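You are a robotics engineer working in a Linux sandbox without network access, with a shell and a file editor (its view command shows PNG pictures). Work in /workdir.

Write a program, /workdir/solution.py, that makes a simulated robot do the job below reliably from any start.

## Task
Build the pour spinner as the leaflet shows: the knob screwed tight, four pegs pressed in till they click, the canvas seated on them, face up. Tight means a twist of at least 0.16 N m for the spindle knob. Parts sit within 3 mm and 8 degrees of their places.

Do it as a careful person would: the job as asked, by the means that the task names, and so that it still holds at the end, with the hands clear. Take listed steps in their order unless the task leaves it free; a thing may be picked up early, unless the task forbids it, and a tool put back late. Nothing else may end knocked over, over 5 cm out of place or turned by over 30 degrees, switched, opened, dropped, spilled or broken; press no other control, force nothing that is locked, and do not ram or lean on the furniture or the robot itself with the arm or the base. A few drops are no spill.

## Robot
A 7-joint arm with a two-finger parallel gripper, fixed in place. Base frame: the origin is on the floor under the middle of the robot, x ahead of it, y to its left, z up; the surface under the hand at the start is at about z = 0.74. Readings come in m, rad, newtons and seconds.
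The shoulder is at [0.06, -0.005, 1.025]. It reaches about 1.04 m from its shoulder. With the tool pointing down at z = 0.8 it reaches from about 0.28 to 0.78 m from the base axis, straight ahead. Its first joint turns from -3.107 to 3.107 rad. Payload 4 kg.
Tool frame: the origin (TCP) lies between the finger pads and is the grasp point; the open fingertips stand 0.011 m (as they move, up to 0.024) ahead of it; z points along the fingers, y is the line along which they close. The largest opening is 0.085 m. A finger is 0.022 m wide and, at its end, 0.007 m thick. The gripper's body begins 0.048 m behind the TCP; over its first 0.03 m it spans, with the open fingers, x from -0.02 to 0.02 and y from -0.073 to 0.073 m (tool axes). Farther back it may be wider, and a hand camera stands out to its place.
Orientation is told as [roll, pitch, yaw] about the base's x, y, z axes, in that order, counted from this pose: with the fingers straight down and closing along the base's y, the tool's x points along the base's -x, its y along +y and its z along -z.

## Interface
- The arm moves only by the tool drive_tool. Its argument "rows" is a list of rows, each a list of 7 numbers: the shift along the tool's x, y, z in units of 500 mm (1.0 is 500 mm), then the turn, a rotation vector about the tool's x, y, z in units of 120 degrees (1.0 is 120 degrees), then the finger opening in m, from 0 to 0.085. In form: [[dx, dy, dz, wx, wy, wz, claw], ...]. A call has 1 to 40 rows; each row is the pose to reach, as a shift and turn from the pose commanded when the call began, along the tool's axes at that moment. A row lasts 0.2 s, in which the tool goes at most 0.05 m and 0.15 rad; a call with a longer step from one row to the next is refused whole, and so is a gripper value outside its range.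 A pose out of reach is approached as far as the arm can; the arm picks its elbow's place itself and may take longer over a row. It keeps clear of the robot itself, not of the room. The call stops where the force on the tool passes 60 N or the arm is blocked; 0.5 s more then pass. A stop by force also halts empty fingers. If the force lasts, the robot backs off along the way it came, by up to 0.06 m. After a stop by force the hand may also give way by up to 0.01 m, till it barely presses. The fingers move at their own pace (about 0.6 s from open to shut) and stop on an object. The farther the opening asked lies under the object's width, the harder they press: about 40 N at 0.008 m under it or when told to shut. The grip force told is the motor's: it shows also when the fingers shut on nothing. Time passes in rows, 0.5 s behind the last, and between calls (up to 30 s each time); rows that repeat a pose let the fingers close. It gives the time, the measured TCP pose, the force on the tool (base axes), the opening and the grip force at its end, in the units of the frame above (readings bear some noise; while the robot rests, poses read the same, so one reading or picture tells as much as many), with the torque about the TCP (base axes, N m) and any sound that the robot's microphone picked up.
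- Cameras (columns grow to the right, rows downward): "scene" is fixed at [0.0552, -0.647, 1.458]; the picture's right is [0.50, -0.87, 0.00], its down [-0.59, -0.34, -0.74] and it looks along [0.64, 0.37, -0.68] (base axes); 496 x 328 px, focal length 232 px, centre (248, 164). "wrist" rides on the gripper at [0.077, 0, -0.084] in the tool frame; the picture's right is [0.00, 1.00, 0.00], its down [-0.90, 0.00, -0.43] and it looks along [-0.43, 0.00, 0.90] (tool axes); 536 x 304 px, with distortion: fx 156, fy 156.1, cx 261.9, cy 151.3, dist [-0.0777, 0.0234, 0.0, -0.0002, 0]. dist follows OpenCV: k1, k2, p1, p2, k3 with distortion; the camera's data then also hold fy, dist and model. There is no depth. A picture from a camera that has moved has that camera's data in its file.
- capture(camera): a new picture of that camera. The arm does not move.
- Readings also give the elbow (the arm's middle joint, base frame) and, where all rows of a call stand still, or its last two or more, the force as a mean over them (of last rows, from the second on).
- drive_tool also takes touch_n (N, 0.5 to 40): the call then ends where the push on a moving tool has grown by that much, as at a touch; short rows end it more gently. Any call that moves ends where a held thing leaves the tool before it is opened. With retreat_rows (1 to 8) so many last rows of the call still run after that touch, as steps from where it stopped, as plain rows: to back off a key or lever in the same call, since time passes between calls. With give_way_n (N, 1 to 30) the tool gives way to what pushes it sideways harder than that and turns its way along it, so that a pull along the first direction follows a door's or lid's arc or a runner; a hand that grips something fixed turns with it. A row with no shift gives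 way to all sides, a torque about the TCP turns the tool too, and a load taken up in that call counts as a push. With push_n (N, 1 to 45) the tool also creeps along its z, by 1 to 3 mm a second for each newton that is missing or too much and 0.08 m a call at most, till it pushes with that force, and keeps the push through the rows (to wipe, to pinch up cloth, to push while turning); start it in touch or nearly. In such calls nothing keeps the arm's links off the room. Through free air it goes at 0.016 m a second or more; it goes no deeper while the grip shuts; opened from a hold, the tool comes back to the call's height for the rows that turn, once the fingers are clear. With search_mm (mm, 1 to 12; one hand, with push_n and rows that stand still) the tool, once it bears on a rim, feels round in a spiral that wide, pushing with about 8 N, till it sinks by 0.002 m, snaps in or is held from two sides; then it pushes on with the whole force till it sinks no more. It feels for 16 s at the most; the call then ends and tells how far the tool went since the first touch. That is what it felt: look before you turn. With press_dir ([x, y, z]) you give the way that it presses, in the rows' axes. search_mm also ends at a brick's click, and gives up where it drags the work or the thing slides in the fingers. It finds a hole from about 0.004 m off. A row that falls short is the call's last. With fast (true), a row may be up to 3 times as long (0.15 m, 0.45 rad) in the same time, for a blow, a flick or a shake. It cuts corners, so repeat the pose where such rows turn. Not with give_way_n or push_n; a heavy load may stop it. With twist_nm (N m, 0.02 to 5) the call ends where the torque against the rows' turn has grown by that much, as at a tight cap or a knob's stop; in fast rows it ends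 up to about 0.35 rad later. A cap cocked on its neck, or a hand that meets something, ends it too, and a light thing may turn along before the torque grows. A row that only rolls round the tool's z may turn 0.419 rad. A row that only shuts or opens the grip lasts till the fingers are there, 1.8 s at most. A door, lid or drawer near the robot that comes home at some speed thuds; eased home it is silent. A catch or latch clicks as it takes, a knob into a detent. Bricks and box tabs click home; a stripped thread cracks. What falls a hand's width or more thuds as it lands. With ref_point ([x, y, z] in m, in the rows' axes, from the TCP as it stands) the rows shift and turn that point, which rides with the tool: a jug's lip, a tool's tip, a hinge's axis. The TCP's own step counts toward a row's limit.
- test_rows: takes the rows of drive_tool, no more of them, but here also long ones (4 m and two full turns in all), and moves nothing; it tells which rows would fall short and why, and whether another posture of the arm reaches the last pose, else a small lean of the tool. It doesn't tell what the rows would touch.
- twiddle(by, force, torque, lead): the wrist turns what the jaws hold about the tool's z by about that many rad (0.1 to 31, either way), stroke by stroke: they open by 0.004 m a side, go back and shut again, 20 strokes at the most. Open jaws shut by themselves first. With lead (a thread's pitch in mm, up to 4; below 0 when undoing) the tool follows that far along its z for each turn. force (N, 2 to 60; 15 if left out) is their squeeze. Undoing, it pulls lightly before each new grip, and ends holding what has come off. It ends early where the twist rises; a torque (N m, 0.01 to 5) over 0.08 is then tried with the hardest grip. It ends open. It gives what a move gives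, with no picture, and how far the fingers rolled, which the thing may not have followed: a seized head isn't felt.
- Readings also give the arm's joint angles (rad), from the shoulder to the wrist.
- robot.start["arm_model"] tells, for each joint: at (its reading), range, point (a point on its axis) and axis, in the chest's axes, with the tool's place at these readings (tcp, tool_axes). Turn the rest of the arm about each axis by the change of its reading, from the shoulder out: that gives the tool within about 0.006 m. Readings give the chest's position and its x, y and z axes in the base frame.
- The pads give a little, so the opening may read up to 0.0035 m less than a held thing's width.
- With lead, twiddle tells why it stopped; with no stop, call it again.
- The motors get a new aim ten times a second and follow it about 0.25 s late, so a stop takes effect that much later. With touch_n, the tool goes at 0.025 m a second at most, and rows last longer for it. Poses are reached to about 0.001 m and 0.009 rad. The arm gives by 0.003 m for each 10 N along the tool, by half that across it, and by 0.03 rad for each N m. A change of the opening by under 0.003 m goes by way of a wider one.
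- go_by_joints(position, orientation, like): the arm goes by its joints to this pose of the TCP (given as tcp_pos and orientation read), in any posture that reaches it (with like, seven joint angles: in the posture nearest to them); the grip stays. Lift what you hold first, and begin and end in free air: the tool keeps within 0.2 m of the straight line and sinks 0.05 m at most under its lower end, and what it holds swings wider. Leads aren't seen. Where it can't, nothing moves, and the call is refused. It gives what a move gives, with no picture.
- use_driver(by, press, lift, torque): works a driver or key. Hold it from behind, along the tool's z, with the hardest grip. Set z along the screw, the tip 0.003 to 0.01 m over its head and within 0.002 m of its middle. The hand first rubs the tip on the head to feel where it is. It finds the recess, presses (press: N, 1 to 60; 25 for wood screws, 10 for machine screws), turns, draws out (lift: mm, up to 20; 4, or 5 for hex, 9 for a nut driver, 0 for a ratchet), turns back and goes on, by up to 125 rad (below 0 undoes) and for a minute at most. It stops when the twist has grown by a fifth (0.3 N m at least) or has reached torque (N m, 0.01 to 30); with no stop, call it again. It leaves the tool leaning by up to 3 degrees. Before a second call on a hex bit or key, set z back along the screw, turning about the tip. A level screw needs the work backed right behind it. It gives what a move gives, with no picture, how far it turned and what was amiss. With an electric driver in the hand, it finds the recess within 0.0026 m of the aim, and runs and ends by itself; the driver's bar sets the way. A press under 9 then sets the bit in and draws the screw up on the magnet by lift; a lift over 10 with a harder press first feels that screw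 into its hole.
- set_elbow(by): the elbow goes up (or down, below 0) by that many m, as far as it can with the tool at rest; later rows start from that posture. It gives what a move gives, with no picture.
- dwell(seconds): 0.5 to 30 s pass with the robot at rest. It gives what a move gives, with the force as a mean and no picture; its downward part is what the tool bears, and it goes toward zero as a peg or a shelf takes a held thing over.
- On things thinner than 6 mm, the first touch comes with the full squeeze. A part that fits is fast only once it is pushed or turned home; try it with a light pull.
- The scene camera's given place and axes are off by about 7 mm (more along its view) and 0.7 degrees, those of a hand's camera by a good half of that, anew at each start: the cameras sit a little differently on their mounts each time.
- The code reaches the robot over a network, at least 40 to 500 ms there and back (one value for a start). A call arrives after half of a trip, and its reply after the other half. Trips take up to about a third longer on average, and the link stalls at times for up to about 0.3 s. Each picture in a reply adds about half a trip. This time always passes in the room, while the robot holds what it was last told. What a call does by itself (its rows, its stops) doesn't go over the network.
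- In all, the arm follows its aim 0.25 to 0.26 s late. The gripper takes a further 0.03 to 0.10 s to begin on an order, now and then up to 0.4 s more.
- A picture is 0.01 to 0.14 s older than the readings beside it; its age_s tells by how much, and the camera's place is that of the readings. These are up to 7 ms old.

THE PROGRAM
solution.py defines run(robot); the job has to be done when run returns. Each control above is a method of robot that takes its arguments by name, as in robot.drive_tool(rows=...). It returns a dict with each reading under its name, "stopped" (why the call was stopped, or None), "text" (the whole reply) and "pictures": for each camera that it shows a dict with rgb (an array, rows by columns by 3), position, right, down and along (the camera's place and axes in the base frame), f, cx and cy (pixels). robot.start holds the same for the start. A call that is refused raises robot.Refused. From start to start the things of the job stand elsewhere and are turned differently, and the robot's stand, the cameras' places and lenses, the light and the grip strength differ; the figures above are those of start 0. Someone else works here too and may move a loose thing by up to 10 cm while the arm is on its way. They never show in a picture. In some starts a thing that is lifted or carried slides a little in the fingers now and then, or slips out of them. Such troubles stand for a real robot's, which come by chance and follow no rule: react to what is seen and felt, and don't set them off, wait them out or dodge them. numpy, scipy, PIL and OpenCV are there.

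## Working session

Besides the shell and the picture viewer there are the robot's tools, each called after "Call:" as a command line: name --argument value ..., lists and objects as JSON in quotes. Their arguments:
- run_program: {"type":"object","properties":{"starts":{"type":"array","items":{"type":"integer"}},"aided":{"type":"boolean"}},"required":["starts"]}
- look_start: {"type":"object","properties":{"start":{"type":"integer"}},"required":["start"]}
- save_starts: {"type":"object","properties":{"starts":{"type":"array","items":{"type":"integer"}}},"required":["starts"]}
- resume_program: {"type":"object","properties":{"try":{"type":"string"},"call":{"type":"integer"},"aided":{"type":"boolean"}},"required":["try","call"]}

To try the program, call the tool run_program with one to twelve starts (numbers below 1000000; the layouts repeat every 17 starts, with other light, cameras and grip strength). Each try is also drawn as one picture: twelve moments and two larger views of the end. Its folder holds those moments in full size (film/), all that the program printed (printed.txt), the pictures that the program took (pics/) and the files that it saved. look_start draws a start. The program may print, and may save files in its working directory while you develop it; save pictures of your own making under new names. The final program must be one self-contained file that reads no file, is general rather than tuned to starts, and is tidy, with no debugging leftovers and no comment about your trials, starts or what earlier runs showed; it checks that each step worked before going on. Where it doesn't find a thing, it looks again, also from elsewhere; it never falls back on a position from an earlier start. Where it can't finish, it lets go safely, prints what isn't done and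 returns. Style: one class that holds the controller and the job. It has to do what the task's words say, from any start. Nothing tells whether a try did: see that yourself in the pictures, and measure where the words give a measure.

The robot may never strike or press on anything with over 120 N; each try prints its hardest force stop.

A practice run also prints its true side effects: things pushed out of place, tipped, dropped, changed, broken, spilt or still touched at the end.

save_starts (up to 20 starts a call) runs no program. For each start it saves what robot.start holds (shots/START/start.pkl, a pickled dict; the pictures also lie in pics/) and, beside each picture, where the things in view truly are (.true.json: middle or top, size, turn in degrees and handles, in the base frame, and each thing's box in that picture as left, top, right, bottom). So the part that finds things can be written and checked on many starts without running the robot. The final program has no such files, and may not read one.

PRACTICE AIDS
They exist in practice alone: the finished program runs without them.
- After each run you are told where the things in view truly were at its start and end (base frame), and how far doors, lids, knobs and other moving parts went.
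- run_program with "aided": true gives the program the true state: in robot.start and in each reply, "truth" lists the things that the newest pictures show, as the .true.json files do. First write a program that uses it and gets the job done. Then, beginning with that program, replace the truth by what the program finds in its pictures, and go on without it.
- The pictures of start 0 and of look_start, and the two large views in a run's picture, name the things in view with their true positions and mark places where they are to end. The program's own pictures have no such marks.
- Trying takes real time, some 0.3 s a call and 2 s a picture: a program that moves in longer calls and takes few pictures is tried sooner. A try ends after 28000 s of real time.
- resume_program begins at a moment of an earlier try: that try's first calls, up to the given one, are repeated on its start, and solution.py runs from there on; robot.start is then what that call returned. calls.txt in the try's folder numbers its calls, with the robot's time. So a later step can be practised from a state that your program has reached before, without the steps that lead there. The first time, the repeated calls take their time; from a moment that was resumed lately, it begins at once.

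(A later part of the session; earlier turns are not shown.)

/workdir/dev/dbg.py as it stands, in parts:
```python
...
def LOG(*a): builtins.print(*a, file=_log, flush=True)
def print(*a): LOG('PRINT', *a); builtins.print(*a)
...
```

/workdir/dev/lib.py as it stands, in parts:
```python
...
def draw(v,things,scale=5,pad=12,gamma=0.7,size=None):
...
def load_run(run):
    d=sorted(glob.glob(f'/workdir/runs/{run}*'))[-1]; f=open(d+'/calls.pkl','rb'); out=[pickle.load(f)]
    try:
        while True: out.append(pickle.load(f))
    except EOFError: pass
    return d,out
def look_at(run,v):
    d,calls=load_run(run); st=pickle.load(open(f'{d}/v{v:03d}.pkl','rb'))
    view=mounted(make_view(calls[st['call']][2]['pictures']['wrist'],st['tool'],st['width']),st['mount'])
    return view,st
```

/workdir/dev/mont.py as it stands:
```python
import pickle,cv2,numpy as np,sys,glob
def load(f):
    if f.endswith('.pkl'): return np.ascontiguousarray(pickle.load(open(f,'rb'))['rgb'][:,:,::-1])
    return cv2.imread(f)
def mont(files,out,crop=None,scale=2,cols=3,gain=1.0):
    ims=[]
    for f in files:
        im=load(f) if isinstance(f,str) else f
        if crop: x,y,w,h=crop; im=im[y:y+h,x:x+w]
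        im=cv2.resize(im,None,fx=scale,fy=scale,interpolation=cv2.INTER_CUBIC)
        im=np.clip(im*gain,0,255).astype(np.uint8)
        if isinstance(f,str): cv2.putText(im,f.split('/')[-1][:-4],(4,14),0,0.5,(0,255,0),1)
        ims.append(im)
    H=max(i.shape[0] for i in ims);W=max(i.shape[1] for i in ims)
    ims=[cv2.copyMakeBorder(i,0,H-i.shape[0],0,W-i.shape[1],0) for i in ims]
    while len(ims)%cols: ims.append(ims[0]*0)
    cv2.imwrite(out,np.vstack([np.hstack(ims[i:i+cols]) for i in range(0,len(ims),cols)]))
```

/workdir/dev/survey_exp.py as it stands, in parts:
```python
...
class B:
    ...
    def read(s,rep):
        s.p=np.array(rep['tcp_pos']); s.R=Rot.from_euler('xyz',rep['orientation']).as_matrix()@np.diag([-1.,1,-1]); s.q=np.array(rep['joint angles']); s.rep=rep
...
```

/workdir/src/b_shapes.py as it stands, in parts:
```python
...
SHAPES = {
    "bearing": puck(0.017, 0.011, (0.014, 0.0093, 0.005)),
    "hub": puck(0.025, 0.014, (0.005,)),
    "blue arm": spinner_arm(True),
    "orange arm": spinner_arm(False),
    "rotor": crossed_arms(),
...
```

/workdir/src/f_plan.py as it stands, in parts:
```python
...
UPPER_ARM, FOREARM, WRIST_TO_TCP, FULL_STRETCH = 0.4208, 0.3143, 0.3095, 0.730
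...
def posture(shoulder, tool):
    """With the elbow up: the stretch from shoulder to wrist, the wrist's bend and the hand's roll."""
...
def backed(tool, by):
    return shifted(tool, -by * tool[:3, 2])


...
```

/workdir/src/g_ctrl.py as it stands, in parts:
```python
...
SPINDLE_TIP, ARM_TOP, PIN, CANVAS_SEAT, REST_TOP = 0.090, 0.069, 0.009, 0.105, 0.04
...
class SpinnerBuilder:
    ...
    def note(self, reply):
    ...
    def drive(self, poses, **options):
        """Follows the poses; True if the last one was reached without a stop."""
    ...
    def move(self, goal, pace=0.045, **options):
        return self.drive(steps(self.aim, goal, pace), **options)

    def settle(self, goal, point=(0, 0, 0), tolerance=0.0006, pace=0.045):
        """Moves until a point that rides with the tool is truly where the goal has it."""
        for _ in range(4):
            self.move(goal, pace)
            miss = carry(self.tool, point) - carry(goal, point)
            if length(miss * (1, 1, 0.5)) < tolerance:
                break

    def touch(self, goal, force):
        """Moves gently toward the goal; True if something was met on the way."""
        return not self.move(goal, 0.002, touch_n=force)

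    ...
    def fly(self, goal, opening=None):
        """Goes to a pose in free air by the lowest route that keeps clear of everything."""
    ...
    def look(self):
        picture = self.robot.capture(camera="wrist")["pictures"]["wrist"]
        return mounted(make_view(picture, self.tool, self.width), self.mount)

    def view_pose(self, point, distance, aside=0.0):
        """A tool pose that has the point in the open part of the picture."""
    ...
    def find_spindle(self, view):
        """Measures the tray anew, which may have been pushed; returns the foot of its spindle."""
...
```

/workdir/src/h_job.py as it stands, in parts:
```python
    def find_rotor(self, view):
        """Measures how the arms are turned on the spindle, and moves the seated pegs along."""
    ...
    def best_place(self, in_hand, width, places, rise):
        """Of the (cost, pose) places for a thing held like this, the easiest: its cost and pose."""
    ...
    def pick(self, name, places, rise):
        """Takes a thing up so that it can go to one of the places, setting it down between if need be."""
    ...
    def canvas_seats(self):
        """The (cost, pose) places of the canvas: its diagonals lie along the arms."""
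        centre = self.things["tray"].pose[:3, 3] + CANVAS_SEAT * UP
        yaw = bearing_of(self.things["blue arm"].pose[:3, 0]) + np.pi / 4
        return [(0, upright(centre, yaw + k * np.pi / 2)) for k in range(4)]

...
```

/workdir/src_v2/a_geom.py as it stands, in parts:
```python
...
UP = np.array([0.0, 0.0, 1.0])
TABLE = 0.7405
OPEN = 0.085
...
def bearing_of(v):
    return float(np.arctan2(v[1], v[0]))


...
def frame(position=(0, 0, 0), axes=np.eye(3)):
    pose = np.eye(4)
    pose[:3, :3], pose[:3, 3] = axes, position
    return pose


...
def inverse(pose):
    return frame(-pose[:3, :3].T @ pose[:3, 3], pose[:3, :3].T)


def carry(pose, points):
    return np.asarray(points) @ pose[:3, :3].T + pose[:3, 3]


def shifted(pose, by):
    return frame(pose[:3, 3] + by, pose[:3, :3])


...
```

```bash
cd /workdir; cat > /tmp/t.py <<'E'
exec(open('/workdir/dev/lib.py').read())
import collections
for r in ['018','019','020','021','022','023']:
    d,c=load_run(r+'_')
    print(d)
    for k,kw,rep in c[1:]:
        if 'search_mm' in kw: print('  ',kw['push_n'],rep['tcp_pos'],rep['ft_force'],rep.get('heard'),'|',rep['stopped'], {a:b for a,b in rep.items() if a not in ('mean force','tcp_pos','orientation','ft_force','moment','grip_width','gripper_force','stops so far','time_s','text','pictures','truth','joint angles','elbow','chest position','chest axes',"joints allow a turn about the tool's z of",'stopped','heard')})
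E
python /tmp/t.py | cut -c1-420 | head -70
```

```text
/workdir/runs/018_start128
   6 [0.5957, -0.2696, 0.8292] [-0.6, 0.3, 0.3] None | stopped in row 2: it sank and bears again, or is held from two sides; the commanded pose is now the measured one {'the tool went since the first touch': [0.001, -0.0002, -0.0094], 'stopped in row 2': 'it sank and bears again, or is held from two sides; the commanded pose is now the measured one'}
   6 [0.5956, -0.2693, 0.8223] [-0.8, 0.5, 1.4] None | stopped in row 2: it sank and bears again, or is held from two sides; the commanded pose is now the measured one {'the tool went since the first touch': [-0.0001, 0.0005, -0.0001], 'stopped in row 2': 'it sank and bears again, or is held from two sides; the commanded pose is now the measured one'}
   6 [0.5948, -0.2681, 0.8282] [0.9, -0.8, 1.2] None | stopped in row 2: it sank and bears again, or is held from two sides; the commanded pose is now the measured one {'the tool went since the first touch': [0.0036, 0.0008, -0.0211], 'stopped in row 2': 'it sank and bears again, or is held from two sides; the commanded pose is now the measured one'}
   6 [0.5952, -0.269, 0.8215] [1.0, 0.0, 1.1] None | stopped in row 2: it sank and bears again, or is held from two sides; the commanded pose is now the measured one {'the tool went since the first touch': [-0.0002, -0.0007, -0.0064], 'stopped in row 2': 'it sank and bears again, or is held from two sides; the commanded pose is now the measured one'}
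   6 [0.5966, -0.2676, 0.8383] [-0.9, -0.9, -0.1] None | stopped in row 2: it sank and bears again, or is held from two sides; the commanded pose is now the measured one {'the tool went since the first touch': [-0.0007, -0.0012, -0.0114], 'stopped in row 2': 'it sank and bears again, or is held from two sides; the commanded pose is now the measured one'}
   6 [0.5959, -0.2684, 0.8281] [0.2, -0.4, -0.1] None | stopped in row 2: it sank and bears again, or is held from two sides; the commanded pose is now the measured one {'the tool went since the first touch': [-0.0005, -0.0006, -0.0094], 'stopped in row 2': 'it sank and bears again, or is held from two sides; the commanded pose is now the measured one'}
   6 [0.596, -0.2682, 0.8217] [-0.2, 0.4, 0.2] None | stopped in row 2: it sank and bears again, or is held from two sides; the commanded pose is now the measured one {'the tool went since the first touch': [0.0002, 0.0003, 0.0002], 'stopped in row 2': 'it sank and bears again, or is held from two sides; the commanded pose is now the measured one'}
   6 [0.5958, -0.2703, 0.8283] [-0.8, -0.2, 0.3] None | stopped in row 2: it sank and bears again, or is held from two sides; the commanded pose is now the measured one {'the tool went since the first touch': [-0.0001, -0.0005, -0.0057], 'stopped in row 2': 'it sank and bears again, or is held from two sides; the commanded pose is now the measured one'}
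   6 [0.5956, -0.2701, 0.828] [0.1, -0.5, 0.4] None | stopped in row 2: it sank and bears again, or is held from two sides; the commanded pose is now the measured one {'the tool went since the first touch': [-0.0004, 0.0001, -0.0002], 'stopped in row 2': 'it sank and bears again, or is held from two sides; the commanded pose is now the measured one'}
   6 [0.5957, -0.2687, 0.8215] [0.2, -0.4, -0.1] None | stopped in row 2: it sank and bears again, or is held from two sides; the commanded pose is now the measured one {'the tool went since the first touch': [0.0005, 0.0015, -0.0064], 'stopped in row 2': 'it sank and bears again, or is held from two sides; the commanded pose is now the measured one'}
   6 [0.5948, -0.2718, 0.8347] [7.0, 2.3, 0.2] None | None {'the tool went since the first touch': [-0.0003, 0.0008, -0.0003]}
   6 [0.5957, -0.2733, 0.8347] [-0.5, 1.0, 0.6] None | stopped in row 2: it sank and bears again, or is held from two sides; the commanded pose is now the measured one {'the tool went since the first touch': [0.0009, -0.0012, 0.0], 'stopped in row 2': 'it sank and bears again, or is held from two sides; the commanded pose is now the measured one'}
   6 [0.5947, -0.2707, 0.8273] [-0.2, -0.2, 0.5] None | stopped in row 2: it sank and bears again, or is held from two sides; the commanded pose is now the measured one {'the tool went since the first touch': [-0.001, 0.0027, -0.0074], 'stopped in row 2': 'it sank and bears again, or is held from two sides; the commanded pose is now the measured one'}
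/workdir/runs/019_start128
   6 [0.6206, -0.2698, 0.8511] [0.2, 0.6, -0.8] None | stopped in row 2: it sank and bears again, or is held from two sides; the commanded pose is now the measured one {'the tool went since the first touch': [-0.0003, 0.0001, -0.0001], 'stopped in row 2': 'it sank and bears again, or is held from two sides; the commanded pose is now the measured one'}
   6 [0.621, -0.27, 0.8499] [-3.0, 1.4, 7.5] None | None {'the tool went since the first touch': [-0.0001, 0.0001, -0.0009]}
   6 [0.6179, -0.2696, 0.8507] [0.0, -0.8, 1.6] None | stopped in row 2: it sank and bears again, or is held from two sides; the commanded pose is now the measured one {'the tool went since the first touch': [-0.0029, -0.0016, -0.0035], 'stopped in row 2': 'it sank and bears again, or is held from two sides; the commanded pose is now the measured one'}
   6 [0.6179, -0.2694, 0.8505] [0.6, 0.3, -0.1] None | stopped in row 2: it sank and bears again, or is held from two sides; the commanded pose is now the measured one {'the tool went since the first touch': [-0.0002, 0.0001, -0.0001], 'stopped in row 2': 'it sank and bears again, or is held from two sides; the commanded pose is now the measured one'}
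   6 [0.6183, -0.2692, 0.8504] [-0.4, -0.3, 0.3] None | stopped in row 2: it sank and bears again, or is held from two sides; the commanded pose is now the measured one {'the tool went since the first touch': [-0.0026, 0.0027, -0.0034], 'stopped in row 2': 'it sank and bears again, or is held from two sides; the commanded pose is now the measured one'}
   6 [0.618, -0.2692, 0.8501] [0.6, 0.2, -0.5] None | stopped in row 2: it sank and bears again, or is held from two sides; the commanded pose is now the measured one {'the tool went since the first touch': [-0.0011, -0.0021, -0.0036], 'stopped in row 2': 'it sank and bears again, or is held from two sides; the commanded pose is now the measured one'}
   6 [0.6185, -0.2697, 0.85] [0.2, 0.1, 1.1] None | stopped in row 2: it sank and bears again, or is held from two sides; the commanded pose is now the measured one {'the tool went since the first touch': [-0.0051, 0.0019, -0.0034], 'stopped in row 2': 'it sank and bears again, or is held from two sides; the commanded pose is now the measured one'}
/workdir/runs/020_start128
   16 [0.5471, -0.2756, 0.8576] [0.3, 0.1, 3.1] None | stopped in row 2: it sank and bears again, or is held from two sides; the commanded pose is now the measured one {'the tool went since the first touch': [-0.0002, -0.0063, -0.0078], 'stopped in row 2': 'it sank and bears again, or is held from two sides; the commanded pose is now the measured one'}
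   16 [0.5507, -0.2675, 0.8551] [0.5, -0.1, 7.7] None | None {'the tool went since the first touch': [0.0012, -0.0004, -0.0081]}
   16 [0.545, -0.2625, 0.8303] [-0.7, 0.4, 3.8] None | stopped in row 2: it sank and bears again, or is held from two sides; the commanded pose is now the measured one {'the tool went since the first touch': [-0.0035, -0.0038, -0.0213], 'stopped in row 2': 'it sank and bears again, or is held from two sides; the commanded pose is now the measured one'}
   16 [0.5454, -0.2819, 0.829] [3.1, -0.1, 6.2] None | None {'the tool went since the first touch': [-0.002, -0.0038, -0.0013]}
   16 [0.5516, -0.3001, 0.8264] [0.8, -1.1, 7.3] None | None {'the tool went since the first touch': [-0.0011, -0.0006, -0.0042]}
   16 [0.5675, -0.317, 0.8297] [-1.3, -1.7, 8.8] None | None {'the tool went since the first touch': [-0.0004, 0.001, -0.001]}
   16 [0.5847, -0.3291, 0.8296] [1.2, 1.9, 8.3] None | None {'the tool went since the first touch': [0.0023, -0.0009, -0.0008]}
   16 [0.5973, -0.3406, 0.8292] [2.2, 2.6, 6.7] None | None {'the tool went since the first touch': [0.0004, -0.001, -0.0005]}
   16 [0.6175, -0.3404, 0.8299] [-0.1, -1.0, 1.9] None | stopped in row 2: it sank and bears again, or is held from two sides; the commanded pose is now the measured one {'the tool went since the first touch': [0.0025, 0.0036, -0.022], 'stopped in row 2': 'it sank and bears again, or is held from two sides; the commanded pose is now the measured one'}
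   16 [0.6081, -0.3337, 0.8313] [-0.4, 0.9, 7.4] None | None {'the tool went since the first touch': [0.0053, 0.0037, -0.0004]}
/workdir/runs/021_start128
/workdir/runs/022_start128
   14 [0.548, -0.2684, 0.8677] [-0.3, 0.1, 2.8] snap | stopped in row 2: it sank and bears again, or is held from two sides; the commanded pose is now the measured one {'the tool went since the first touch': [0.0007, -0.0003, -0.0058], 'stopped in row 2': 'it sank and bears again, or is held from two sides; the commanded pose is now the measured one'}
   14 [0.5499, -0.2718, 0.8674] [-0.3, -0.2, 2.3] snap | stopped in row 2: it sank and bears again, or is held from two sides; the commanded pose is now the measured one {'the tool went since the first touch': [0.002, -0.0013, -0.0058], 'stopped in row 2': 'it sank and bears again, or is held from two sides; the commanded pose is now the measured one'}
/workdir/runs/023_start128
   14 [0.5499, -0.271, 0.8678] [-1.4, 0.5, 2.9] snap | stopped in row 2: it sank and bears again, or is held from two sides; the commanded pose is now the measured one {'the tool went since the first touch': [0.0012, -0.0008, -0.0055], 'stopped in row 2': 'it sank and bears again, or is held from two sides; the commanded pose is now the measured one'}
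   14 [0.5485, -0.2694, 0.8742] [0.2, 1.2, 5.7] None | None {'the tool went since the first touch': [0.0006, -0.002, -0.0015]}
   14 [0.5483, -0.2725, 0.866] [-0.2, 0.7, 2.4] snap | stopped in row 2: it sank and bears again, or is held from two sides; the commanded pose is now the measured one {'the tool went since the first touch': [0.0007, 0.0028, -0.008], 'stopped in row 2': 'it sank and bears again, or is held from two sides; the commanded pose is now the measured one'}
   14 [0.5501, -0.2766, 0.874] [0.6, -0.2, 6.9] None | None {'the tool went since the first touch': [-0.0006, -0.0019, -0.0007]}
   14 [0.5484, -0.2752, 0.8659] [-0.1, 0.0, 2.1] snap | stopped in row 2: it sank and bears again, or is held from two sides; the commanded pose is now the measured one {'the tool went since the first touch': [0.0036, 0.0013, -0.0079], 'stopped in row 2': 'it sank and bears again, or is held from two sides; the commanded pose is now the measured one'}
   14 [0.55, -0.2785, 0.8663] [-1.0, 0.3, 2.7] snap | stopped in row 2: it sank and bears again, or is held from two sides; the commanded pose is now the measured one {'the tool went since the first touch': [0.0047, -0.0001, -0.0076], 'stopped in row 2': 'it sank and bears again, or is held from two sides; the commanded pose is now the measured one'}
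   14 [0.5493, -0.2795, 0.866] [-0.4, 0.3, 3.0] snap | stopped in row 2: it sank and bears again, or is held from two sides; the commanded pose is now the measured one {'the tool went since the first touch': [0.0004, -0.0004, -0.0056], 'stopped in row 2': 'it sank and bears again, or is held from two sides; the commanded pose is now the measured one'}
   14 [0.5509, -0.2789, 0.8736] [-2.7, 0.8, 7.8] None | None {'the tool went since the first touch': [0.0019, -0.0012, -0.001]}
   14 [0.5499, -0.2838, 0.8661] [-0.3, 0.4, 2.0] snap | stopped in row 2: it sank and bears again, or is held from two sides; the commanded pose is now the measured one {'the tool went since the first touch': [0.0005, -0.0013, -0.0052], 'stopped in row 2': 'it sank and bears again, or is held from two sides; the commanded pose is now the measured one'}
   14 [0.5517, -0.2847, 0.874] [0.5, 1.2, 6.2] None | None {'the tool went since the first touch': [0.0, -0.0018, -0.0006]}
   14 [0.5492, -0.2858, 0.8656] [-0.6, 0.0, 2.4] snap | stopped in row 2: it sank and bears again, or is held from two sides; the commanded pose is now the measured one {'the tool went since the first touch': [0.0009, -0.0007, -0.0085], 'stopped in row 2': 'it sank and bears again, or is held from two sides; the commanded pose is now the measured one'}
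```

```bash
cd /workdir; cat > /tmp/t.py <<'E'
exec(open('/workdir/dev/lib.py').read())
d,c=load_run('017_start126')
sh=np.array([0.06,-0.005,1.025])
print(c[0]['arm_model'])
for i,(k,kw,rep) in enumerate(c[1:],1):
    if k=='drive_tool' and len(kw['rows'])>6:
        axes = Rotation.from_euler("xyz", rep["orientation"]).as_matrix() @ np.diag([-1.0, 1.0, -1.0]); T=frame(rep['tcp_pos'],axes)
        w=backed(T,WRIST_TO_TCP)[:3,3]-sh
        print(i,np.array(rep['joint angles']).round(2),round(bearing_of(w),2),np.round(posture(sh,T),2),round(np.arctan2(w[2],np.hypot(*w[:2])),2))
E
python /tmp/t.py | cut -c1-900; dev/L 126 all | tail -42; dev/L 120 all | grep -n -A45 'lay_canvas' | head -90
```

```text
{'at': [-0.11327, 0.48346, 0.64752, 1.32279, -0.28728, 1.4282, -2.39651], 'range': [[-3.05433, 3.05433], [-2.19911, 2.19911], [-3.05433, 3.05433], [0.03491, 2.53073], [-3.05433, 3.05433], [-2.04204, 2.04204], [-3.05433, 3.05433]], 'point': [[0.06, 0.0, -0.1284], [0.0594, -0.0053, 0.0], [0.1558, -0.0227, 0.1863], [0.2569, -0.0291, 0.3708], [0.4125, -0.1643, 0.3394], [0.4897, -0.2353, 0.3244], [0.4899, -0.2352, 0.1569]], 'axis': [[0.0, 0.0, 1.0], [0.113, 0.9936, 0.0], [-0.4618, 0.0525, -0.8854], [0.6208, 0.7322, -0.2803], [-0.7276, 0.6712, 0.142], [0.6781, 0.735, 0.0001], [-0.0002, 0.0, 1.0]], 'slides': [False, False, False, False, False, False, False], 'tcp': [0.4899, -0.2352, 0.0149], 'tool_axes': [[-1.0, 0.0001, -0.0002], [0.0001, 1.0, 0.0], [0.0002, 0.0, -1.0]]}
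1 [ 0.1   0.45  0.3   1.66 -0.47  1.15 -1.82] -0.09 [ 0.5   1.1  -1.95] 0.45
3 [ 0.04  0.78  0.17  1.09 -0.09  1.59 -1.1 ] -0.02 [ 0.63  1.58 -1.18] 0.34
5 [ 0.41  0.31 -0.2   1.79  0.07  1.05 -0.64] 0.58 [ 0.47  1.05 -0.58] 0.55
9 [-0.25  0.32 -0.25  1.87  0.14  0.45 -0.07] -0.05 [0.44 0.45 0.09] 0.52
11 [-0.5   0.19 -0.41  1.96  0.09  1.01  0.55] -0.13 [0.42 1.   0.63] 0.63
13 [-0.54  0.57 -0.49  1.52  0.56  1.14  1.48] -0.22 [0.53 1.06 1.69] 0.43
15 [-0.96  0.41 -0.33  1.66  0.14  1.09  1.18] -0.71 [0.5  1.08 1.31] 0.51
17 [-0.84  0.51 -0.3   1.55 -0.16  0.74  0.7 ] -0.64 [0.53 0.76 0.87] 0.44
23 [ 0.06  1.08 -0.07  0.67  0.12  0.99 -0.13] 0.09 [ 0.7   0.99 -0.11] 0.21
34 [ 0.02  0.61  0.29  1.73  0.14  0.46 -0.72] -0.15 [ 0.48  0.51 -1.04] 0.27
39 [ 0.04  0.76  0.31  1.77  0.13  0.28 -0.76] -0.15 [ 0.47  0.37 -1.31] 0.11
44 [ 0.32  0.63 -0.28  1.83  0.25  0.71 -0.22] 0.53 [ 0.46  0.7  -0.  ] 0.23
67 [-0.33  0.81 -0.07  1.22  0.06  1.11 -0.01] -0.28 [0.6  1.11 0.02] 0.25
76 [ 0.14  0.47 -0.41  2.2   0.47  0.66  0.35] 0.48 [0.34 0.6  0.64] 0.31
86 [-0.2   0.67  0.08  1.48 -0.16  1.03 -0.7 ] -0.24 [ 0.55  1.02 -0.76] 0.29
93 [-0.32  0.72 -0.04  1.35  0.03  1.07 -0.02] -0.29 [ 0.58  1.06 -0.01] 0.29
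95 [ 0.22  0.66  0.    1.69 -0.    0.79 -0.68] 0.23 [ 0.49  0.79 -0.69] 0.23
104 [-0.38  0.75 -0.12  1.34  0.09  1.06  0.24] -0.3 [0.58 1.05 0.3 ] 0.27
112 [-0.07  0.66 -0.1   1.7   0.09  0.78 -0.08] 0.01 [ 0.49  0.78 -0.02] 0.23
120 [-0.31  0.8  -0.03  1.21  0.02  1.13  0.03] -0.29 [0.61 1.12 0.03] 0.26
128 [ 0.4   1.   -0.18  0.97  0.16  1.18 -0.04] 0.48 [0.65 1.18 0.05] 0.17
137 [-0.32  0.8  -0.02  1.21  0.01  1.13  0.03] -0.29 [0.61 1.13 0.04] 0.26
162 [-0.26  0.7   0.06  1.31 -0.04  1.13  0.04] -0.29 [ 0.59  1.13 -0.  ] 0.33
164 [-0.41  0.54  0.25  1.82 -0.18  0.81 -0.3 ] -0.57 [ 0.46  0.79 -0.48] 0.32
174 [-0.3   0.64  0.07  1.52 -0.05  0.99  0.04] -0.33 [ 0.54  0.98 -0.01] 0.31
200 [-0.16  0.75  0.03  1.29 -0.02  1.1   0.02] -0.16 [ 0.59  1.1  -0.01] 0.28
218 [-0.56  0.58  0.19  1.73 -0.14  0.86  0.03] -0.68 [ 0.48  0.84 -0.1 ] 0.3
226 [-0.37  0.86  0.11  1.08 -0.09  1.22  0.04] -0.41 [ 0.63  1.21 -0.02] 0.26
240 [-0.57  0.47  0.13  1.93 -0.09  0.74  0.23] -0.66 [0.42 0.73 0.13] 0.34
248 [-0.25  0.97  0.05  0.83 -0.04  1.34  0.11] -0.26 [0.67 1.33 0.08] 0.24
268 [-0.65  0.92  0.17  0.89 -0.15  1.19  0.08] -0.71 [ 0.66  1.18 -0.  ] 0.28
270 [-1.39  1.19 -0.47  2.11  0.55 -1.1   1.71] -1.03 [0.37 1.35 1.31] -0.34
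279 [ 0.45  1.35  0.08  1.08 -1.96 -1.8   2.25] 0.43 [ 0.64  1.85 -0.9 ] -0.23
285 [-0.6   0.73 -0.62  1.19 -2.74 -1.33  2.87] -0.29 [ 0.61  1.28 -0.  ] 0.42
    #255 drive 2  [0.6917, -0.1711, 0.8618] F [1.1, -0.3, 1.0]  w 0.0234 t 570.7  
    #256 drive 2  [0.6918, -0.1719, 0.8605] F [0.3, 0.3, 4.3]  w 0.0234 t 571.9  
    #257 drive 2  [0.692, -0.1718, 0.8601] F [-0.1, 0.5, 4.4]  w 0.0234 t 573.1  
    #258 drive 2  [0.6918, -0.1723, 0.8585] F [-1.4, -0.1, 5.6]  w 0.0234 t 574.3  
    #259 drive 2  [0.6918, -0.1727, 0.8576] F [-1.6, 1.3, 7.2]  w 0.0234 t 575.5  
    #260 drive 2  [0.6918, -0.1727, 0.8572] F [-1.4, 1.1, 9.2]  w 0.0234 t 576.7  
    #261 drive 2  [0.6925, -0.1725, 0.8559] F [-2.9, -0.5, 11.6]  w 0.0234 t 577.9  
    #262 drive 2  [0.6924, -0.1719, 0.8529] F [-1.6, 0.5, 8.6]  w 0.0234 t 579.1  {'heard': 'snap'}
    #263 drive 1  [0.6921, -0.1696, 0.8555] F [1.6, 0.1, 0.1]  w 0.0234 t 580.1  
    #264 drive 1  [0.6911, -0.1704, 0.8565] F [0.2, -0.3, 0.1]  w 0.0357 t 581.2  
    #265 drive 3  [0.6921, -0.1718, 0.9051] F [0.3, 0.7, -0.3]  w 0.0357 t 582.6  
== lay_canvas canvas #265
    #266 drive 4  [0.5933, -0.1626, 0.9099] F [-0.5, 0.4, 0.2] [0.03, 0.0, 0.02] w 0.0853 t 584.6  
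  look v41 #267 
  spindle sup 0.57/859 [ 0.6207 -0.1707] tray true [0.621, -0.17, 0.785] err [-0.3 -0.7  0. ] tilt 0.0/0 
  rotor True sup 0.75/707 yaw -90.0 blue arm true [0.62, -0.17, 0.802] err [-0.1 -0.   0.3] tilt 1.3/0 yawerr 0.0 
  grip canvas direct True cost 1.61 lean 82 open 0.037 posture [0.41 1.49 1.46] 
    #268 drive 9  [0.5768, -0.4509, 0.9006] F [0.6, 0.0, -0.2] [0.01, 0.0, 0.02] w 0.0853 t 589.6  
  look v42 #269 
  confirm True sup 0.89/284 canvas true [0.639, -0.495, 0.788] err [-1.  -0.4  0. ] tilt 0.0/0 yawerr 0.2 
    #270 drive 17  [0.5037, -0.4289, 0.8105] F [-0.5, -0.3, 1.0] [0.03, 0.0, -0.03] w 0.037 t 594.5  
    #271 drive 1  [0.5246, -0.4395, 0.8005] F [0.9, 0.4, -0.8] [0.0, 0.0, 0.0] w 0.037 t 595.5  
    #272 drive 1  [0.5228, -0.44, 0.8027] F [0.8, -0.6, -0.8] [0.01, 0.0, -0.05] w 0.037 t 596.5  
    #273 drive 1  [0.523, -0.4396, 0.8024] F [-0.1, -0.7, 0.4] [-0.02, 0.0, -0.03] w 0.037 t 597.4  
    #274 drive 1  [0.5243, -0.4388, 0.8017] F [0.3, 0.2, -0.2] [0.01, 0.01, -0.01] w 0.037 t 598.4  
    #275 drive 3 {'touch_n': 4} [0.5461, -0.4484, 0.7942] F [-0.2, 0.7, 0.4] [-0.01, 0.01, 0.0] w 0.037 t 600.4  
  touch False 
    #276 drive 2  [0.543, -0.4455, 0.8106] F [0.3, -0.1, -0.9] [0.0, 0.02, 0.0] w 0.037 t 601.5  
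    #277 drive 1  [0.5429, -0.4456, 0.8102] F [0.0, -0.7, -0.4] [0.0, 0.06, -0.03] w 0.0114 t 602.7  
    #278 drive 3  [0.5429, -0.4458, 0.8496] F [-0.3, -0.1, -0.5] [0.04, 0.06, 0.04] w 0.0114 t 604.1  
    #279 drive 15  [0.6226, -0.0584, 0.8812] F [0.2, -0.4, -0.7] [0.13, -0.02, -0.02] w 0.0114 t 609.0  
  look v43 #280 canvas true [0.621, -0.172, 0.88] err [1.1 0.5 1.9] tilt 0.4/1 yawerr 0.1 
    #281 drive 1  [0.6214, -0.0578, 0.8676] F [0.6, 0.4, 0.9] [0.1, 0.03, 0.01] w 0.0114 t 610.4  
    #282 drive 2 {'touch_n': 3} [0.6207, -0.0578, 0.8535] F [1.0, 0.1, -0.7] [0.07, 0.02, -0.04] w 0.0114 t 611.8  
  touch False z 0.1059 
    #283 drive 1  [0.6207, -0.0578, 0.8538] F [0.2, 1.0, -0.2] [-0.03, -0.01, 0.03] w 0.0314 t 613.0  
    #284 drive 3  [0.6186, -0.0083, 0.8551] F [0.2, 0.1, 0.2] [0.0, -0.02, 0.01] w 0.0314 t 614.4  
    #285 drive 15  [0.5931, -0.162, 0.9607] F [0.4, 0.2, 0.0] [-0.02, -0.04, 0.01] w 0.0852 t 618.7  
  look v44 #286 
  seated True sup 0.95/296 off [-2.2 -0.5  0.7] canvas true [0.62, -0.171, 0.854] err [-1.5 -0.2 -0.3] tilt 0.5/1 yawerr -0.1 
    #287 drive 2  [0.5908, -0.1607, 1.0396] F [0.5, 0.2, -0.5] [0.02, 0.0, 0.0] w 0.0852 t 620.4  
END ['bearing', 'hub', 'blue arm', 'orange arm', 'collar', 'knob', 'peg 1', 'peg 2', 'peg 3', 'peg 4', 'canvas'] cpu 73.876634725
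699:== lay_canvas canvas #493
700-    #494 drive 4  [0.594, -0.3547, 0.9106] F [0.4, 0.0, -0.5] [-0.02, 0.01, -0.01] w 0.0852 t 796.7  
701-  look v53 #495 
702-  spindle sup 0.58/888 [ 0.6196 -0.3696] tray true [0.621, -0.37, 0.785] err [-1.4  0.4  0. ] tilt 0.0/0 
703-  rotor True sup 0.67/709 yaw -91.6 blue arm true [0.62, -0.37, 0.802] err [-0.8  0.7  0. ] tilt 0.2/0 yawerr 0.4 
704-  grip canvas direct True cost 2.12 lean 79 open 0.045 posture [0.57 0.87 1.36] 
705-    #496 drive 11  [0.5883, -0.682, 0.8539] F [-0.5, 0.3, -0.3] [-0.03, -0.03, 0.0] w 0.0852 t 802.2  
706-  look v54 #497 
707-  confirm True sup 0.76/381 canvas true [0.672, -0.743, 0.788] err [-1.2  0.1  0. ] tilt 0.0/0 yawerr 0.5 
708-    #498 drive 11  [0.5722, -0.6386, 0.8173] F [0.0, 0.3, 0.4] [-0.01, 0.0, 0.0] w 0.0451 t 806.0  
709-    #499 drive 1  [0.5883, -0.6538, 0.8064] F [-0.9, -0.8, 0.0] [-0.04, 0.01, -0.03] w 0.0451 t 806.9  
710-    #500 drive 1  [0.5883, -0.6535, 0.8063] F [0.0, -0.2, -0.5] [0.02, -0.02, 0.02] w 0.0451 t 807.6  
711-    #501 drive 1  [0.5866, -0.6533, 0.806] F [0.3, 0.0, 0.3] [0.02, 0.0, 0.0] w 0.0451 t 808.4  
712-    #502 drive 1  [0.587, -0.6532, 0.8059] F [0.3, 0.5, 0.5] [0.01, 0.02, -0.04] w 0.0451 t 809.2  
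713-    #503 drive 3 {'touch_n': 4} [0.6031, -0.6697, 0.7961] F [0.9, 0.5, 0.3] [-0.03, -0.03, 0.0] w 0.0451 t 810.8  
714-  touch False 
715-    #504 drive 3  [0.6018, -0.663, 0.8176] F [0.0, 0.2, -1.1] [-0.04, -0.04, -0.02] w 0.0451 t 812.2  
716-    #505 drive 1  [0.6019, -0.6629, 0.8174] F [-1.0, 0.2, -0.3] [0.05, 0.07, 0.01] w 0.0114 t 813.4  
717-    #506 drive 3  [0.6019, -0.6625, 0.8575] F [0.6, 0.4, -0.8] [0.04, 0.03, 0.01] w 0.0114 t 814.6  
718-    #507 drive 16  [0.6213, -0.257, 0.8797] F [0.1, 0.2, -1.1] [0.09, -0.01, 0.0] w 0.0114 t 819.1  
719-  look v55 #508 canvas true [0.615, -0.372, 0.879] err [3.7 2.1 0.6] tilt 0.1/0 yawerr -0.3 
720-    #509 drive 1  [0.6229, -0.2575, 0.8669] F [0.2, -0.6, 0.3] [0.11, 0.01, -0.04] w 0.0114 t 820.0  
721-    #510 drive 1  [0.6228, -0.2561, 0.8676] F [1.2, -0.6, -1.0] [0.09, -0.01, 0.04] w 0.0114 t 820.9  
722-    #511 drive 1  [0.6226, -0.2571, 0.8683] F [0.5, 0.5, -0.3] [0.07, -0.02, 0.0] w 0.0114 t 821.8  
723-    #512 drive 2 {'touch_n': 3} [0.6236, -0.2571, 0.8591] F [0.0, 0.5, -0.4] [0.02, -0.06, 0.01] w 0.0114 t 823.1 stopped in row 2: the force on the tool changed by as much as was aske 
724-  touch True z 0.1118 
725-    #513 drive 1  [0.6235, -0.2571, 0.8591] F [0.2, -0.4, 0.4] [-0.02, 0.02, -0.02] w 0.0315 t 824.1  
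726-    #514 drive 3  [0.6241, -0.2079, 0.8587] F [0.3, -0.4, 0.3] [0.0, 0.01, -0.01] w 0.0315 t 825.3  
727-    #515 drive 16  [0.5933, -0.3516, 0.9626] F [-0.7, -0.8, 0.0] [0.01, 0.0, 0.02] w 0.085 t 829.5  
728-  look v56 #516 
729-  seated False sup 0.13/383 off [ 3.3  5.4 -2.4] canvas true [0.589, -0.386, 0.836] err [33.2 22.4 14.5] tilt 7.7/17 yawerr -17.4 
730-PRINT the canvas is not down on the pegs; trying again
731:== lay_canvas canvas #516
732-  grip canvas direct False cost 0.08 lean 95 open 0.030 posture [ 0.61  1.7  -1.16] 
733-    #517 drive 2  [0.568, -0.3464, 0.9657] F [0.4, -0.5, -0.6] [0.04, -0.04, 0.0] w 0.085 t 833.8  
734-  look v57 #518 
735-  confirm False sup 0.17/299 canvas true [0.589, -0.386, 0.836] err [33.2 22.4 14.5] tilt 7.7/17 yawerr -17.4 
736-  spot canvas [] 
737-== search canvas #518
738-    #519 drive 2  [0.5991, -0.3487, 0.9383] F [0.3, -0.5, -0.3] [0.0, 0.02, -0.03] w 0.085 t 836.1  
739-  look v58 #520 
740-  spot canvas [] 
741-    #521 drive 7  [0.5955, -0.3583, 0.9409] F [-0.8, 0.1, -0.6] [-0.01, 0.03, -0.01] w 0.085 t 840.0  {'out of reach, approached as far as the arm can': 'row 5 (row 5: joint 7 at its end (1 is at the 
742-    #522 drive 2  [0.5951, -0.3594, 0.9466] F [-0.1, -0.1, -0.6] [-0.02, 0.02, 0.0] w 0.085 t 840.8  {'out of reach, approached as far as the arm can': 'row 1 (row 1: joint 7 at its end (1 is at the s
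743-== by_joints  #522
744-    #523 go_by 0 {'position': [0.5937203242107243, -0.3709880450042294, 1.0105], 'orientation': [0.0, 0.0, -2.9158069209145454]} [0.5933, -0.3709, 1.0107] F [0.1, 0.2, 0.0] [0.0, 0.03, 0.0] w 0.085 t 
745-    #524 drive 2  [0.5928, -0.3705, 0.941] F [0.7, -0.4, 0.3] [0.02, -0.04, 0.01] w 0.0852 t 858.5  
746-  look v59 #525 
747-  spot canvas [] 
748-    #526 drive 20  [0.608, -0.3499, 0.9397] F [0.6, -0.5, 0.0] [-0.01, 0.04, -0.01] w 0.0847 t 864.4  
749-    #527 drive 16  [0.6168, -0.3359, 0.941] F [-0.5, 0.1, 0.2] [-0.01, 0.01, -0.01] w 0.0847 t 868.2  
750-  look v60 #528 
751-  spot canvas [] 
752-    #529 drive 20  [0.5725, -0.2491, 0.9508] F [-0.6, 0.7, -0.3] [0.01, -0.01, 0.05] w 0.0847 t 873.2  {'out of reach, approached as far as the arm can': 'row 14 (row 14: joint 6, 7 at its end (1 is a
753-    #530 drive 2  [0.5708, -0.2473, 0.9697] F [0.2, 0.4, 1.1] [0.04, 0.03, 0.03] w 0.0847 t 874.0  {'out of reach, approached as far as the arm can': 'row 1 (row 1: joint 6, 7 at its end (1 is at the 
754-== by_joints  #530
755-    #531 go_by 0 {'position': [0.5196182575496641, -0.149632684652818, 1.0105], 'orientation': [-0.17987995495740255, -0.2414032695313284, -0.9197166437418489]} [0.52, -0.1503, 1.0112] F [0.7, -0.8, 0
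756-    #532 drive 2  [0.52, -0.15, 0.9512] F [0.2, -1.1, -0.2] [-0.04, -0.02, 0.02] w 0.0847 t 888.2  
757-  look v61 #533 
758-    #534 drive 20  [0.5446, -0.1842, 0.9504] F [-0.3, 0.1, -0.1] [-0.03, 0.04, 0.02] w 0.0847 t 893.1  
759-    #535 drive 20  [0.5597, -0.2053, 0.9502] F [0.4, -0.7, -0.2] [0.01, 0.0, -0.01] w 0.0847 t 896.4  {'out of reach, approached as far as the arm can': 'row 13 (row 13: joint 6, 7 at its end (1 is at
760-    #536 drive 2  [0.5586, -0.2048, 0.959] F [-0.7, -0.2, -0.7] [0.0, 0.01, -0.05] w 0.0847 t 897.2  {'out of reach, approached as far as the arm can': 'row 1 (row 1: joint 6, 7 at its end (1 is at th
761-== by_joints  #536
762-    #537 go_by 0 {'position': [0.569618257549664, -0.21963268465281802, 1.0105], 'orientation': [-0.2808655050727462, -0.10684841943420031, -1.9264741132417473]} [0.5702, -0.2198, 1.0104] F [-0.6, -0.
763-    #538 drive 2  [0.5697, -0.2221, 0.9411] F [0.1, -0.4, 0.7] [-0.01, -0.02, 0.01] w 0.0847 t 912.5  
764-  look v62 #539 
765-    #540 drive 11  [0.4184, -0.0139, 0.9603] F [1.1, -0.2, 0.8] [0.03, 0.0, -0.03] w 0.0847 t 915.6  {'out of reach, approached as far as the arm can': 'row 11 (row 11: joint 5, 7 at its end (1 is at 
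766-    #541 drive 2  [0.4183, -0.0137, 1.0092] F [-0.1, -0.3, -0.3] [0.02, 0.01, -0.01] w 0.0847 t 917.3  
767-== by_joints  #541
768-    #542 go_by 0 {'position': [0.39961825754966407, 0.010367315347181993, 1.0105], 'orientation': [0.0, 0.0, 3.141592653589793]} [0.4002, 0.0103, 1.0096] F [1.0, 0.4, -0.7] [-0.02, 0.03, 0.01] w 0.084
769-    #543 drive 2  [0.3986, 0.01, 0.961] F [1.0, 1.1, -1.2] [0.02, -0.01, 0.02] w 0.0847 t 933.3  
770-  look v63 #544 
771-    #545 drive 7  [0.6016, 0.0092, 0.9689] F [-0.5, 0.0, -0.8] [-0.04, -0.03, -0.03] w 0.0847 t 935.5  
772-  look v64 #546 
773-    #547 drive 7  [0.5993, -0.2175, 0.9723] F [0.0, 0.4, -0.1] [0.03, 0.0, 0.02] w 0.0847 t 938.5  
774-  look v65 #548 
775-    #549 drive 7  [0.399, -0.249, 0.9595] F [-0.8, 0.7, 0.0] [-0.05, 0.01, 0.02] w 0.0847 t 941.5  
776-  look v66 #550 
--
793:== lay_canvas canvas #563
794-    #564 drive 12  [0.595, -0.3519, 0.9089] F [-0.2, -0.4, 0.5] [0.01, 0.01, 0.0] w 0.0847 t 976.6  
795-  look v72 #565 
796-  spindle sup 0.40/891 [ 0.6198 -0.3695] tray true [0.621, -0.37, 0.785] err [-1.2  0.5  0. ] tilt 0.0/0 
797-  rotor False sup 0.09/739 yaw -91.6 blue arm true [0.62, -0.37, 0.802] err [-0.6  0.8  0. ] tilt 0.2/0 yawerr 0.4 
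798-== search canvas #565
799-    #566 drive 2  [0.5979, -0.3456, 0.9392] F [-0.3, 0.6, -0.5] [0.05, 0.0, -0.01] w 0.0847 t 978.5  
800-  look v73 #567 
801-  spot canvas [] 
802-    #568 drive 7  [0.5932, -0.3701, 0.9398] F [-0.8, 0.0, -0.3] [-0.01, 0.0, 0.02] w 0.0847 t 981.7  
803-  look v74 #569 
```

```bash
cd /workdir; cat > /tmp/t.py <<'E'
exec(open('/workdir/dev/lib.py').read())
ims=[]
for run,v in (('017_start120',55),('017_start126',43)):
    view,st=look_at(run,v)
    P=st['tool']@st['held'][1]
    ims.append(cv2.resize(np.clip((view.rgb[:,:,::-1]/255)**0.7*255,0,255).astype(np.uint8),None,fx=1.5,fy=1.5,interpolation=cv2.INTER_CUBIC))
    ims.append(draw(view,[(SHAPES['canvas'],P)],size=800))
cv2.imwrite('v/a.png',mont(ims,2))
E
cat dev/mont.py; python /tmp/t.py
```

```text
import pickle,cv2,numpy as np,sys,glob
def load(f):
    if f.endswith('.pkl'): return np.ascontiguousarray(pickle.load(open(f,'rb'))['rgb'][:,:,::-1])
    return cv2.imread(f)
def mont(files,out,crop=None,scale=2,cols=3,gain=1.0):
    ims=[]
    for f in files:
        im=load(f) if isinstance(f,str) else f
        if crop: x,y,w,h=crop; im=im[y:y+h,x:x+w]
        im=cv2.resize(im,None,fx=scale,fy=scale,interpolation=cv2.INTER_CUBIC)
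        im=np.clip(im*gain,0,255).astype(np.uint8)
        if isinstance(f,str): cv2.putText(im,f.split('/')[-1][:-4],(4,14),0,0.5,(0,255,0),1)
        ims.append(im)
    H=max(i.shape[0] for i in ims);W=max(i.shape[1] for i in ims)
    ims=[cv2.copyMakeBorder(i,0,H-i.shape[0],0,W-i.shape[1],0) for i in ims]
    while len(ims)%cols: ims.append(ims[0]*0)
    cv2.imwrite(out,np.vstack([np.hstack(ims[i:i+cols]) for i in range(0,len(ims),cols)]))Traceback (most recent call last):
  File "/tmp/t.py", line 8, in <module>
    cv2.imwrite('v/a.png',mont(ims,2))
                          ~~~~^^^^^^^
  File "/workdir/dev/mont.py", line 17, in mont
    cv2.imwrite(out,np.vstack([np.hstack(ims[i:i+cols]) for i in range(0,len(ims),cols)]))
    ~~~~~~~~~~~^^^^^^^^^^^^^^^^^^^^^^^^^^^^^^^^^^^^^^^^^^^^^^^^^^^^^^^^^^^^^^^^^^^^^^^^^^^
cv2.error: OpenCV(4.12.0) :-1: error: (-5:Bad argument) in function 'imwrite'
> Overload resolution failed:
>  - Expected 'filename' to be a str or path-like object
>  - Expected 'filename' to be a str or path-like object
```

```bash
cd /workdir; sed -i "s/cv2.imwrite('v\/a.png',mont(ims,2))/mont(ims,'v\/a.png',scale=1,cols=2)/" /tmp/t.py; python /tmp/t.py
```

```text
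(no output)
```

View /workdir/v/a.png

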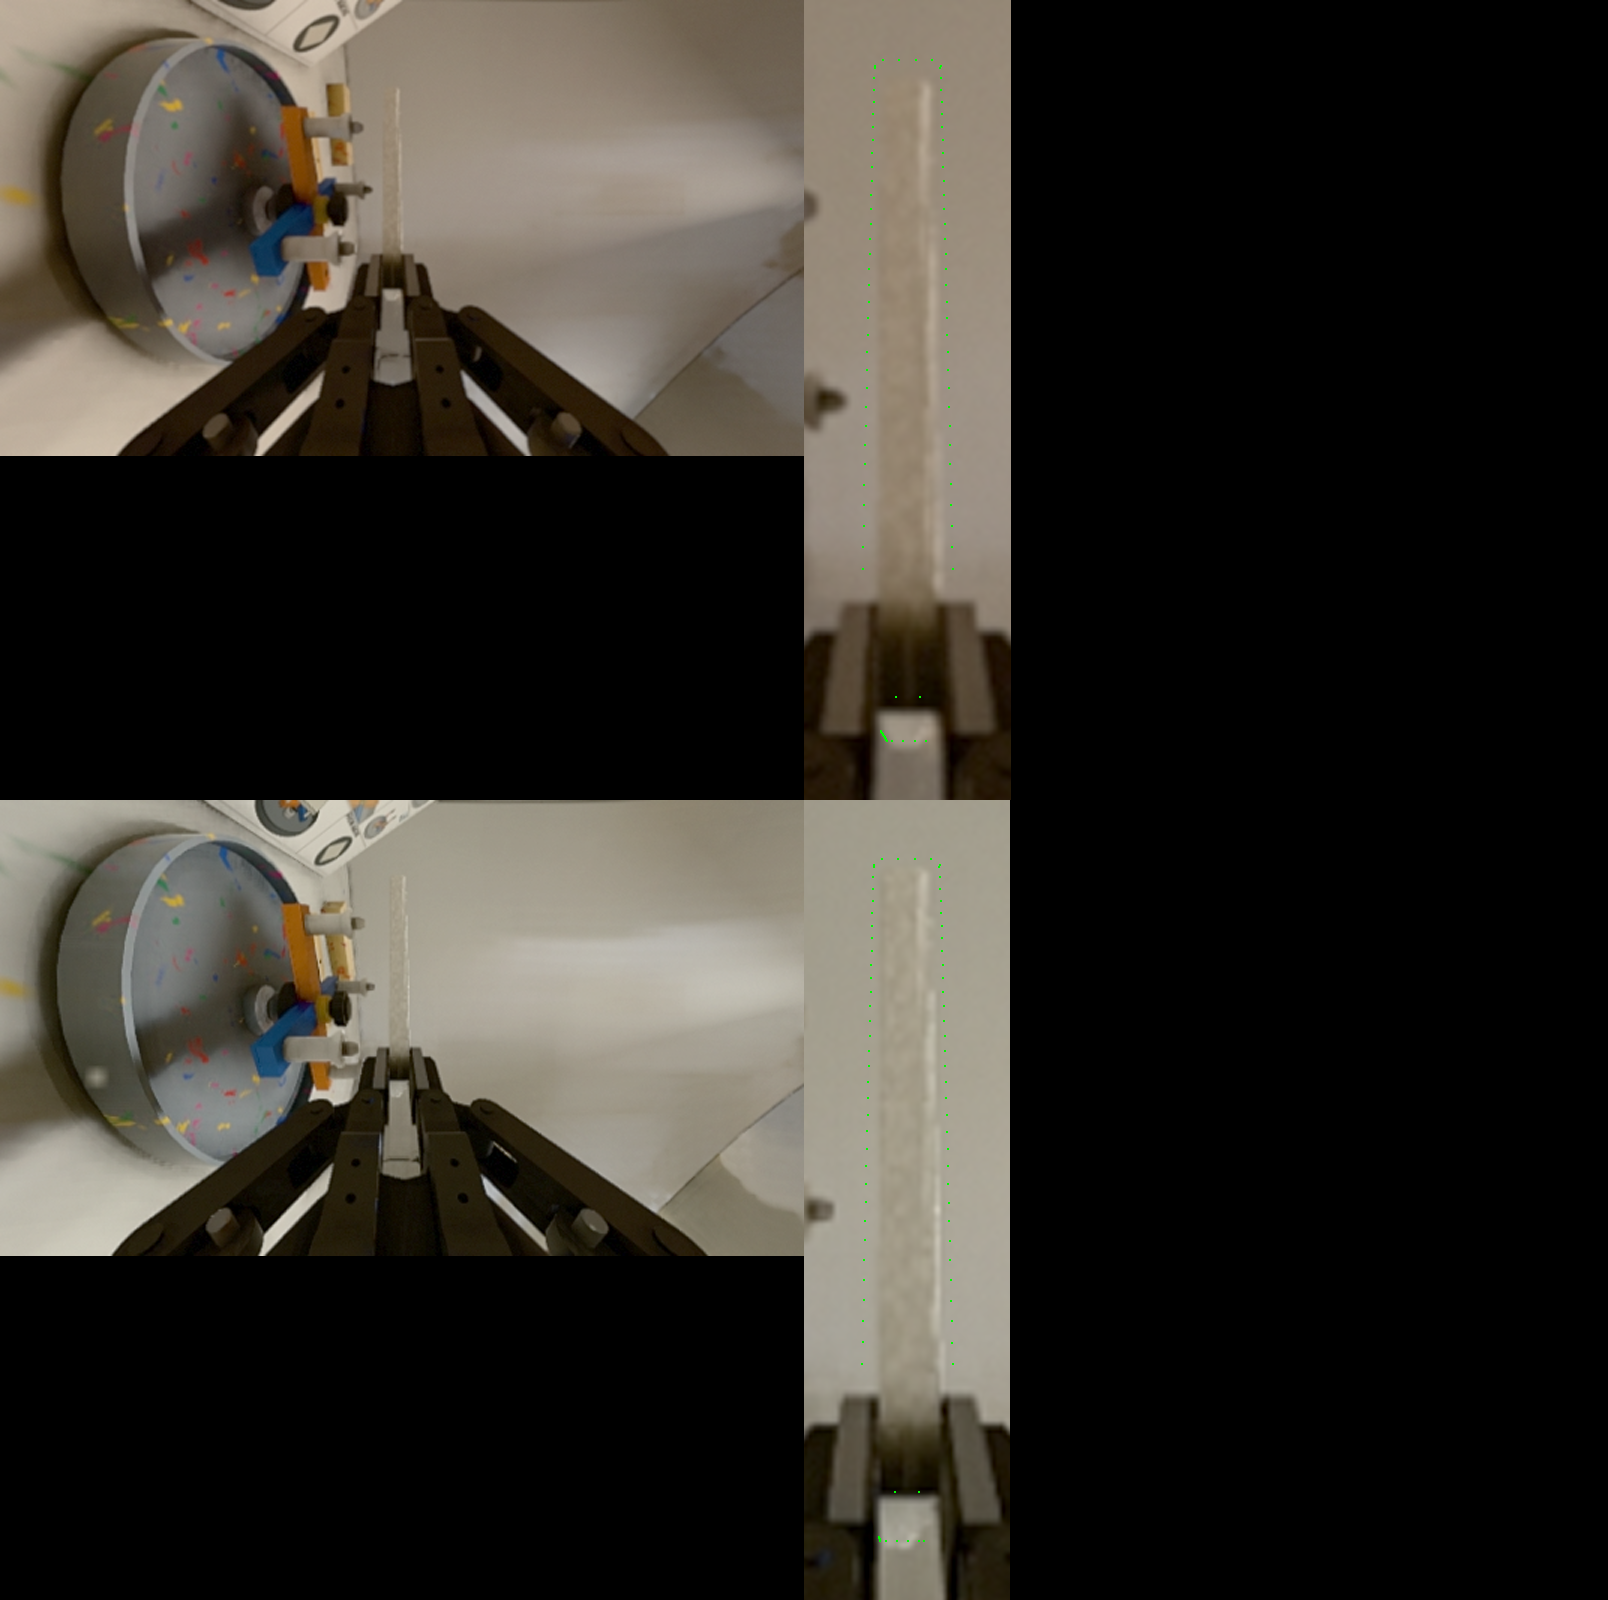

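```bash
cd /workdir; python - <<'E'
import json,glob
for t in json.load(open(glob.glob('shots/0/**/*scene*.true.json',recursive=True)[0])):
    if 'canvas' in t['name']: print(t)
E
cat > /tmp/go.py <<'E'
def go(b):
    b.robot.canvas=True
    b.fly(b.view_pose(b.things["tray"].pose[:3, 3] + ARM_TOP * UP, 0.1), OPEN)
    view = b.look(); b.find_spindle(view); b.find_rotor(view)
    b.robot.capture(camera='scene')
    b.pick('canvas', b.canvas_seats(), 0.03)
    held=b.held
    seat = b.best_place(held.pose, held.width, b.canvas_seats(), 0.03)[1]
    tool = seat @ inverse(held.pose)
    LOG('seat',seat[:3,3],np.degrees(bearing_of(seat[:3,0])),'tool z',tool[:3,2])
    b.fly(shifted(tool, 0.03 * UP)); b.look(); b.robot.capture(camera='scene')
    for off in [(0,0),(2,0),(4,0),(6,0),(-2,0),(-4,0),(-6,0),(0,2),(0,4),(0,6),(0,-2),(0,-4),(0,-6),(4,4),(-4,-4),(4,-4),(-4,4),(0,0)]:
        t=shifted(tool, seat[:3,:3]@np.array([*off,0])/1000)
        b.settle(shifted(t, 0.013 * UP), held.pose[:3, 3],0.0008)
        r0=b.robot.dwell(seconds=1.0)
        b.touch(shifted(t,-0.005*UP), 2)
        b.drive([shifted(b.aim,-0.003*UP)]*2)
        r=b.note(b.robot.dwell(seconds=1.0))
        b.look()
        P=b.tool@held.pose
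        F=np.array(r['ft_force'])-r0['ft_force']; M=np.array(r['moment'])-r0['moment']
        c=b.tool[:3,3]+np.array([-M[1],M[0],0])/max(F[2],0.3)
        LOG('OFF',off,'z',round(P[2,3]-TABLE,4),'F',F.round(2),'M',M.round(3),'at',(carry(inverse(seat),c)[:2]*1000).round(0),[ (t['centre'],t['tilt']) for t in b.robot.truth if t['name'] in ('square canvas','spinner base')], r.get('mean force'))
        b.move(shifted(t,0.013*UP),0.01)
E
dev/res 017_start128 37 /tmp/go.py; grep -n 'look v3[5-9]\|lay_canvas' runs/017_start128/log.txt
```

```text
1589 solution.py
call 232
318:  look v35 #203 
344:  look v36 #222 
356:  look v37 #232 
376:== lay_canvas canvas #246
378:  look v38 #248 
383:  look v39 #250 Traceback (most recent call last):
  File "<stdin>", line 3, in <module>
TypeError: string indices must be integers, not 'str'
```

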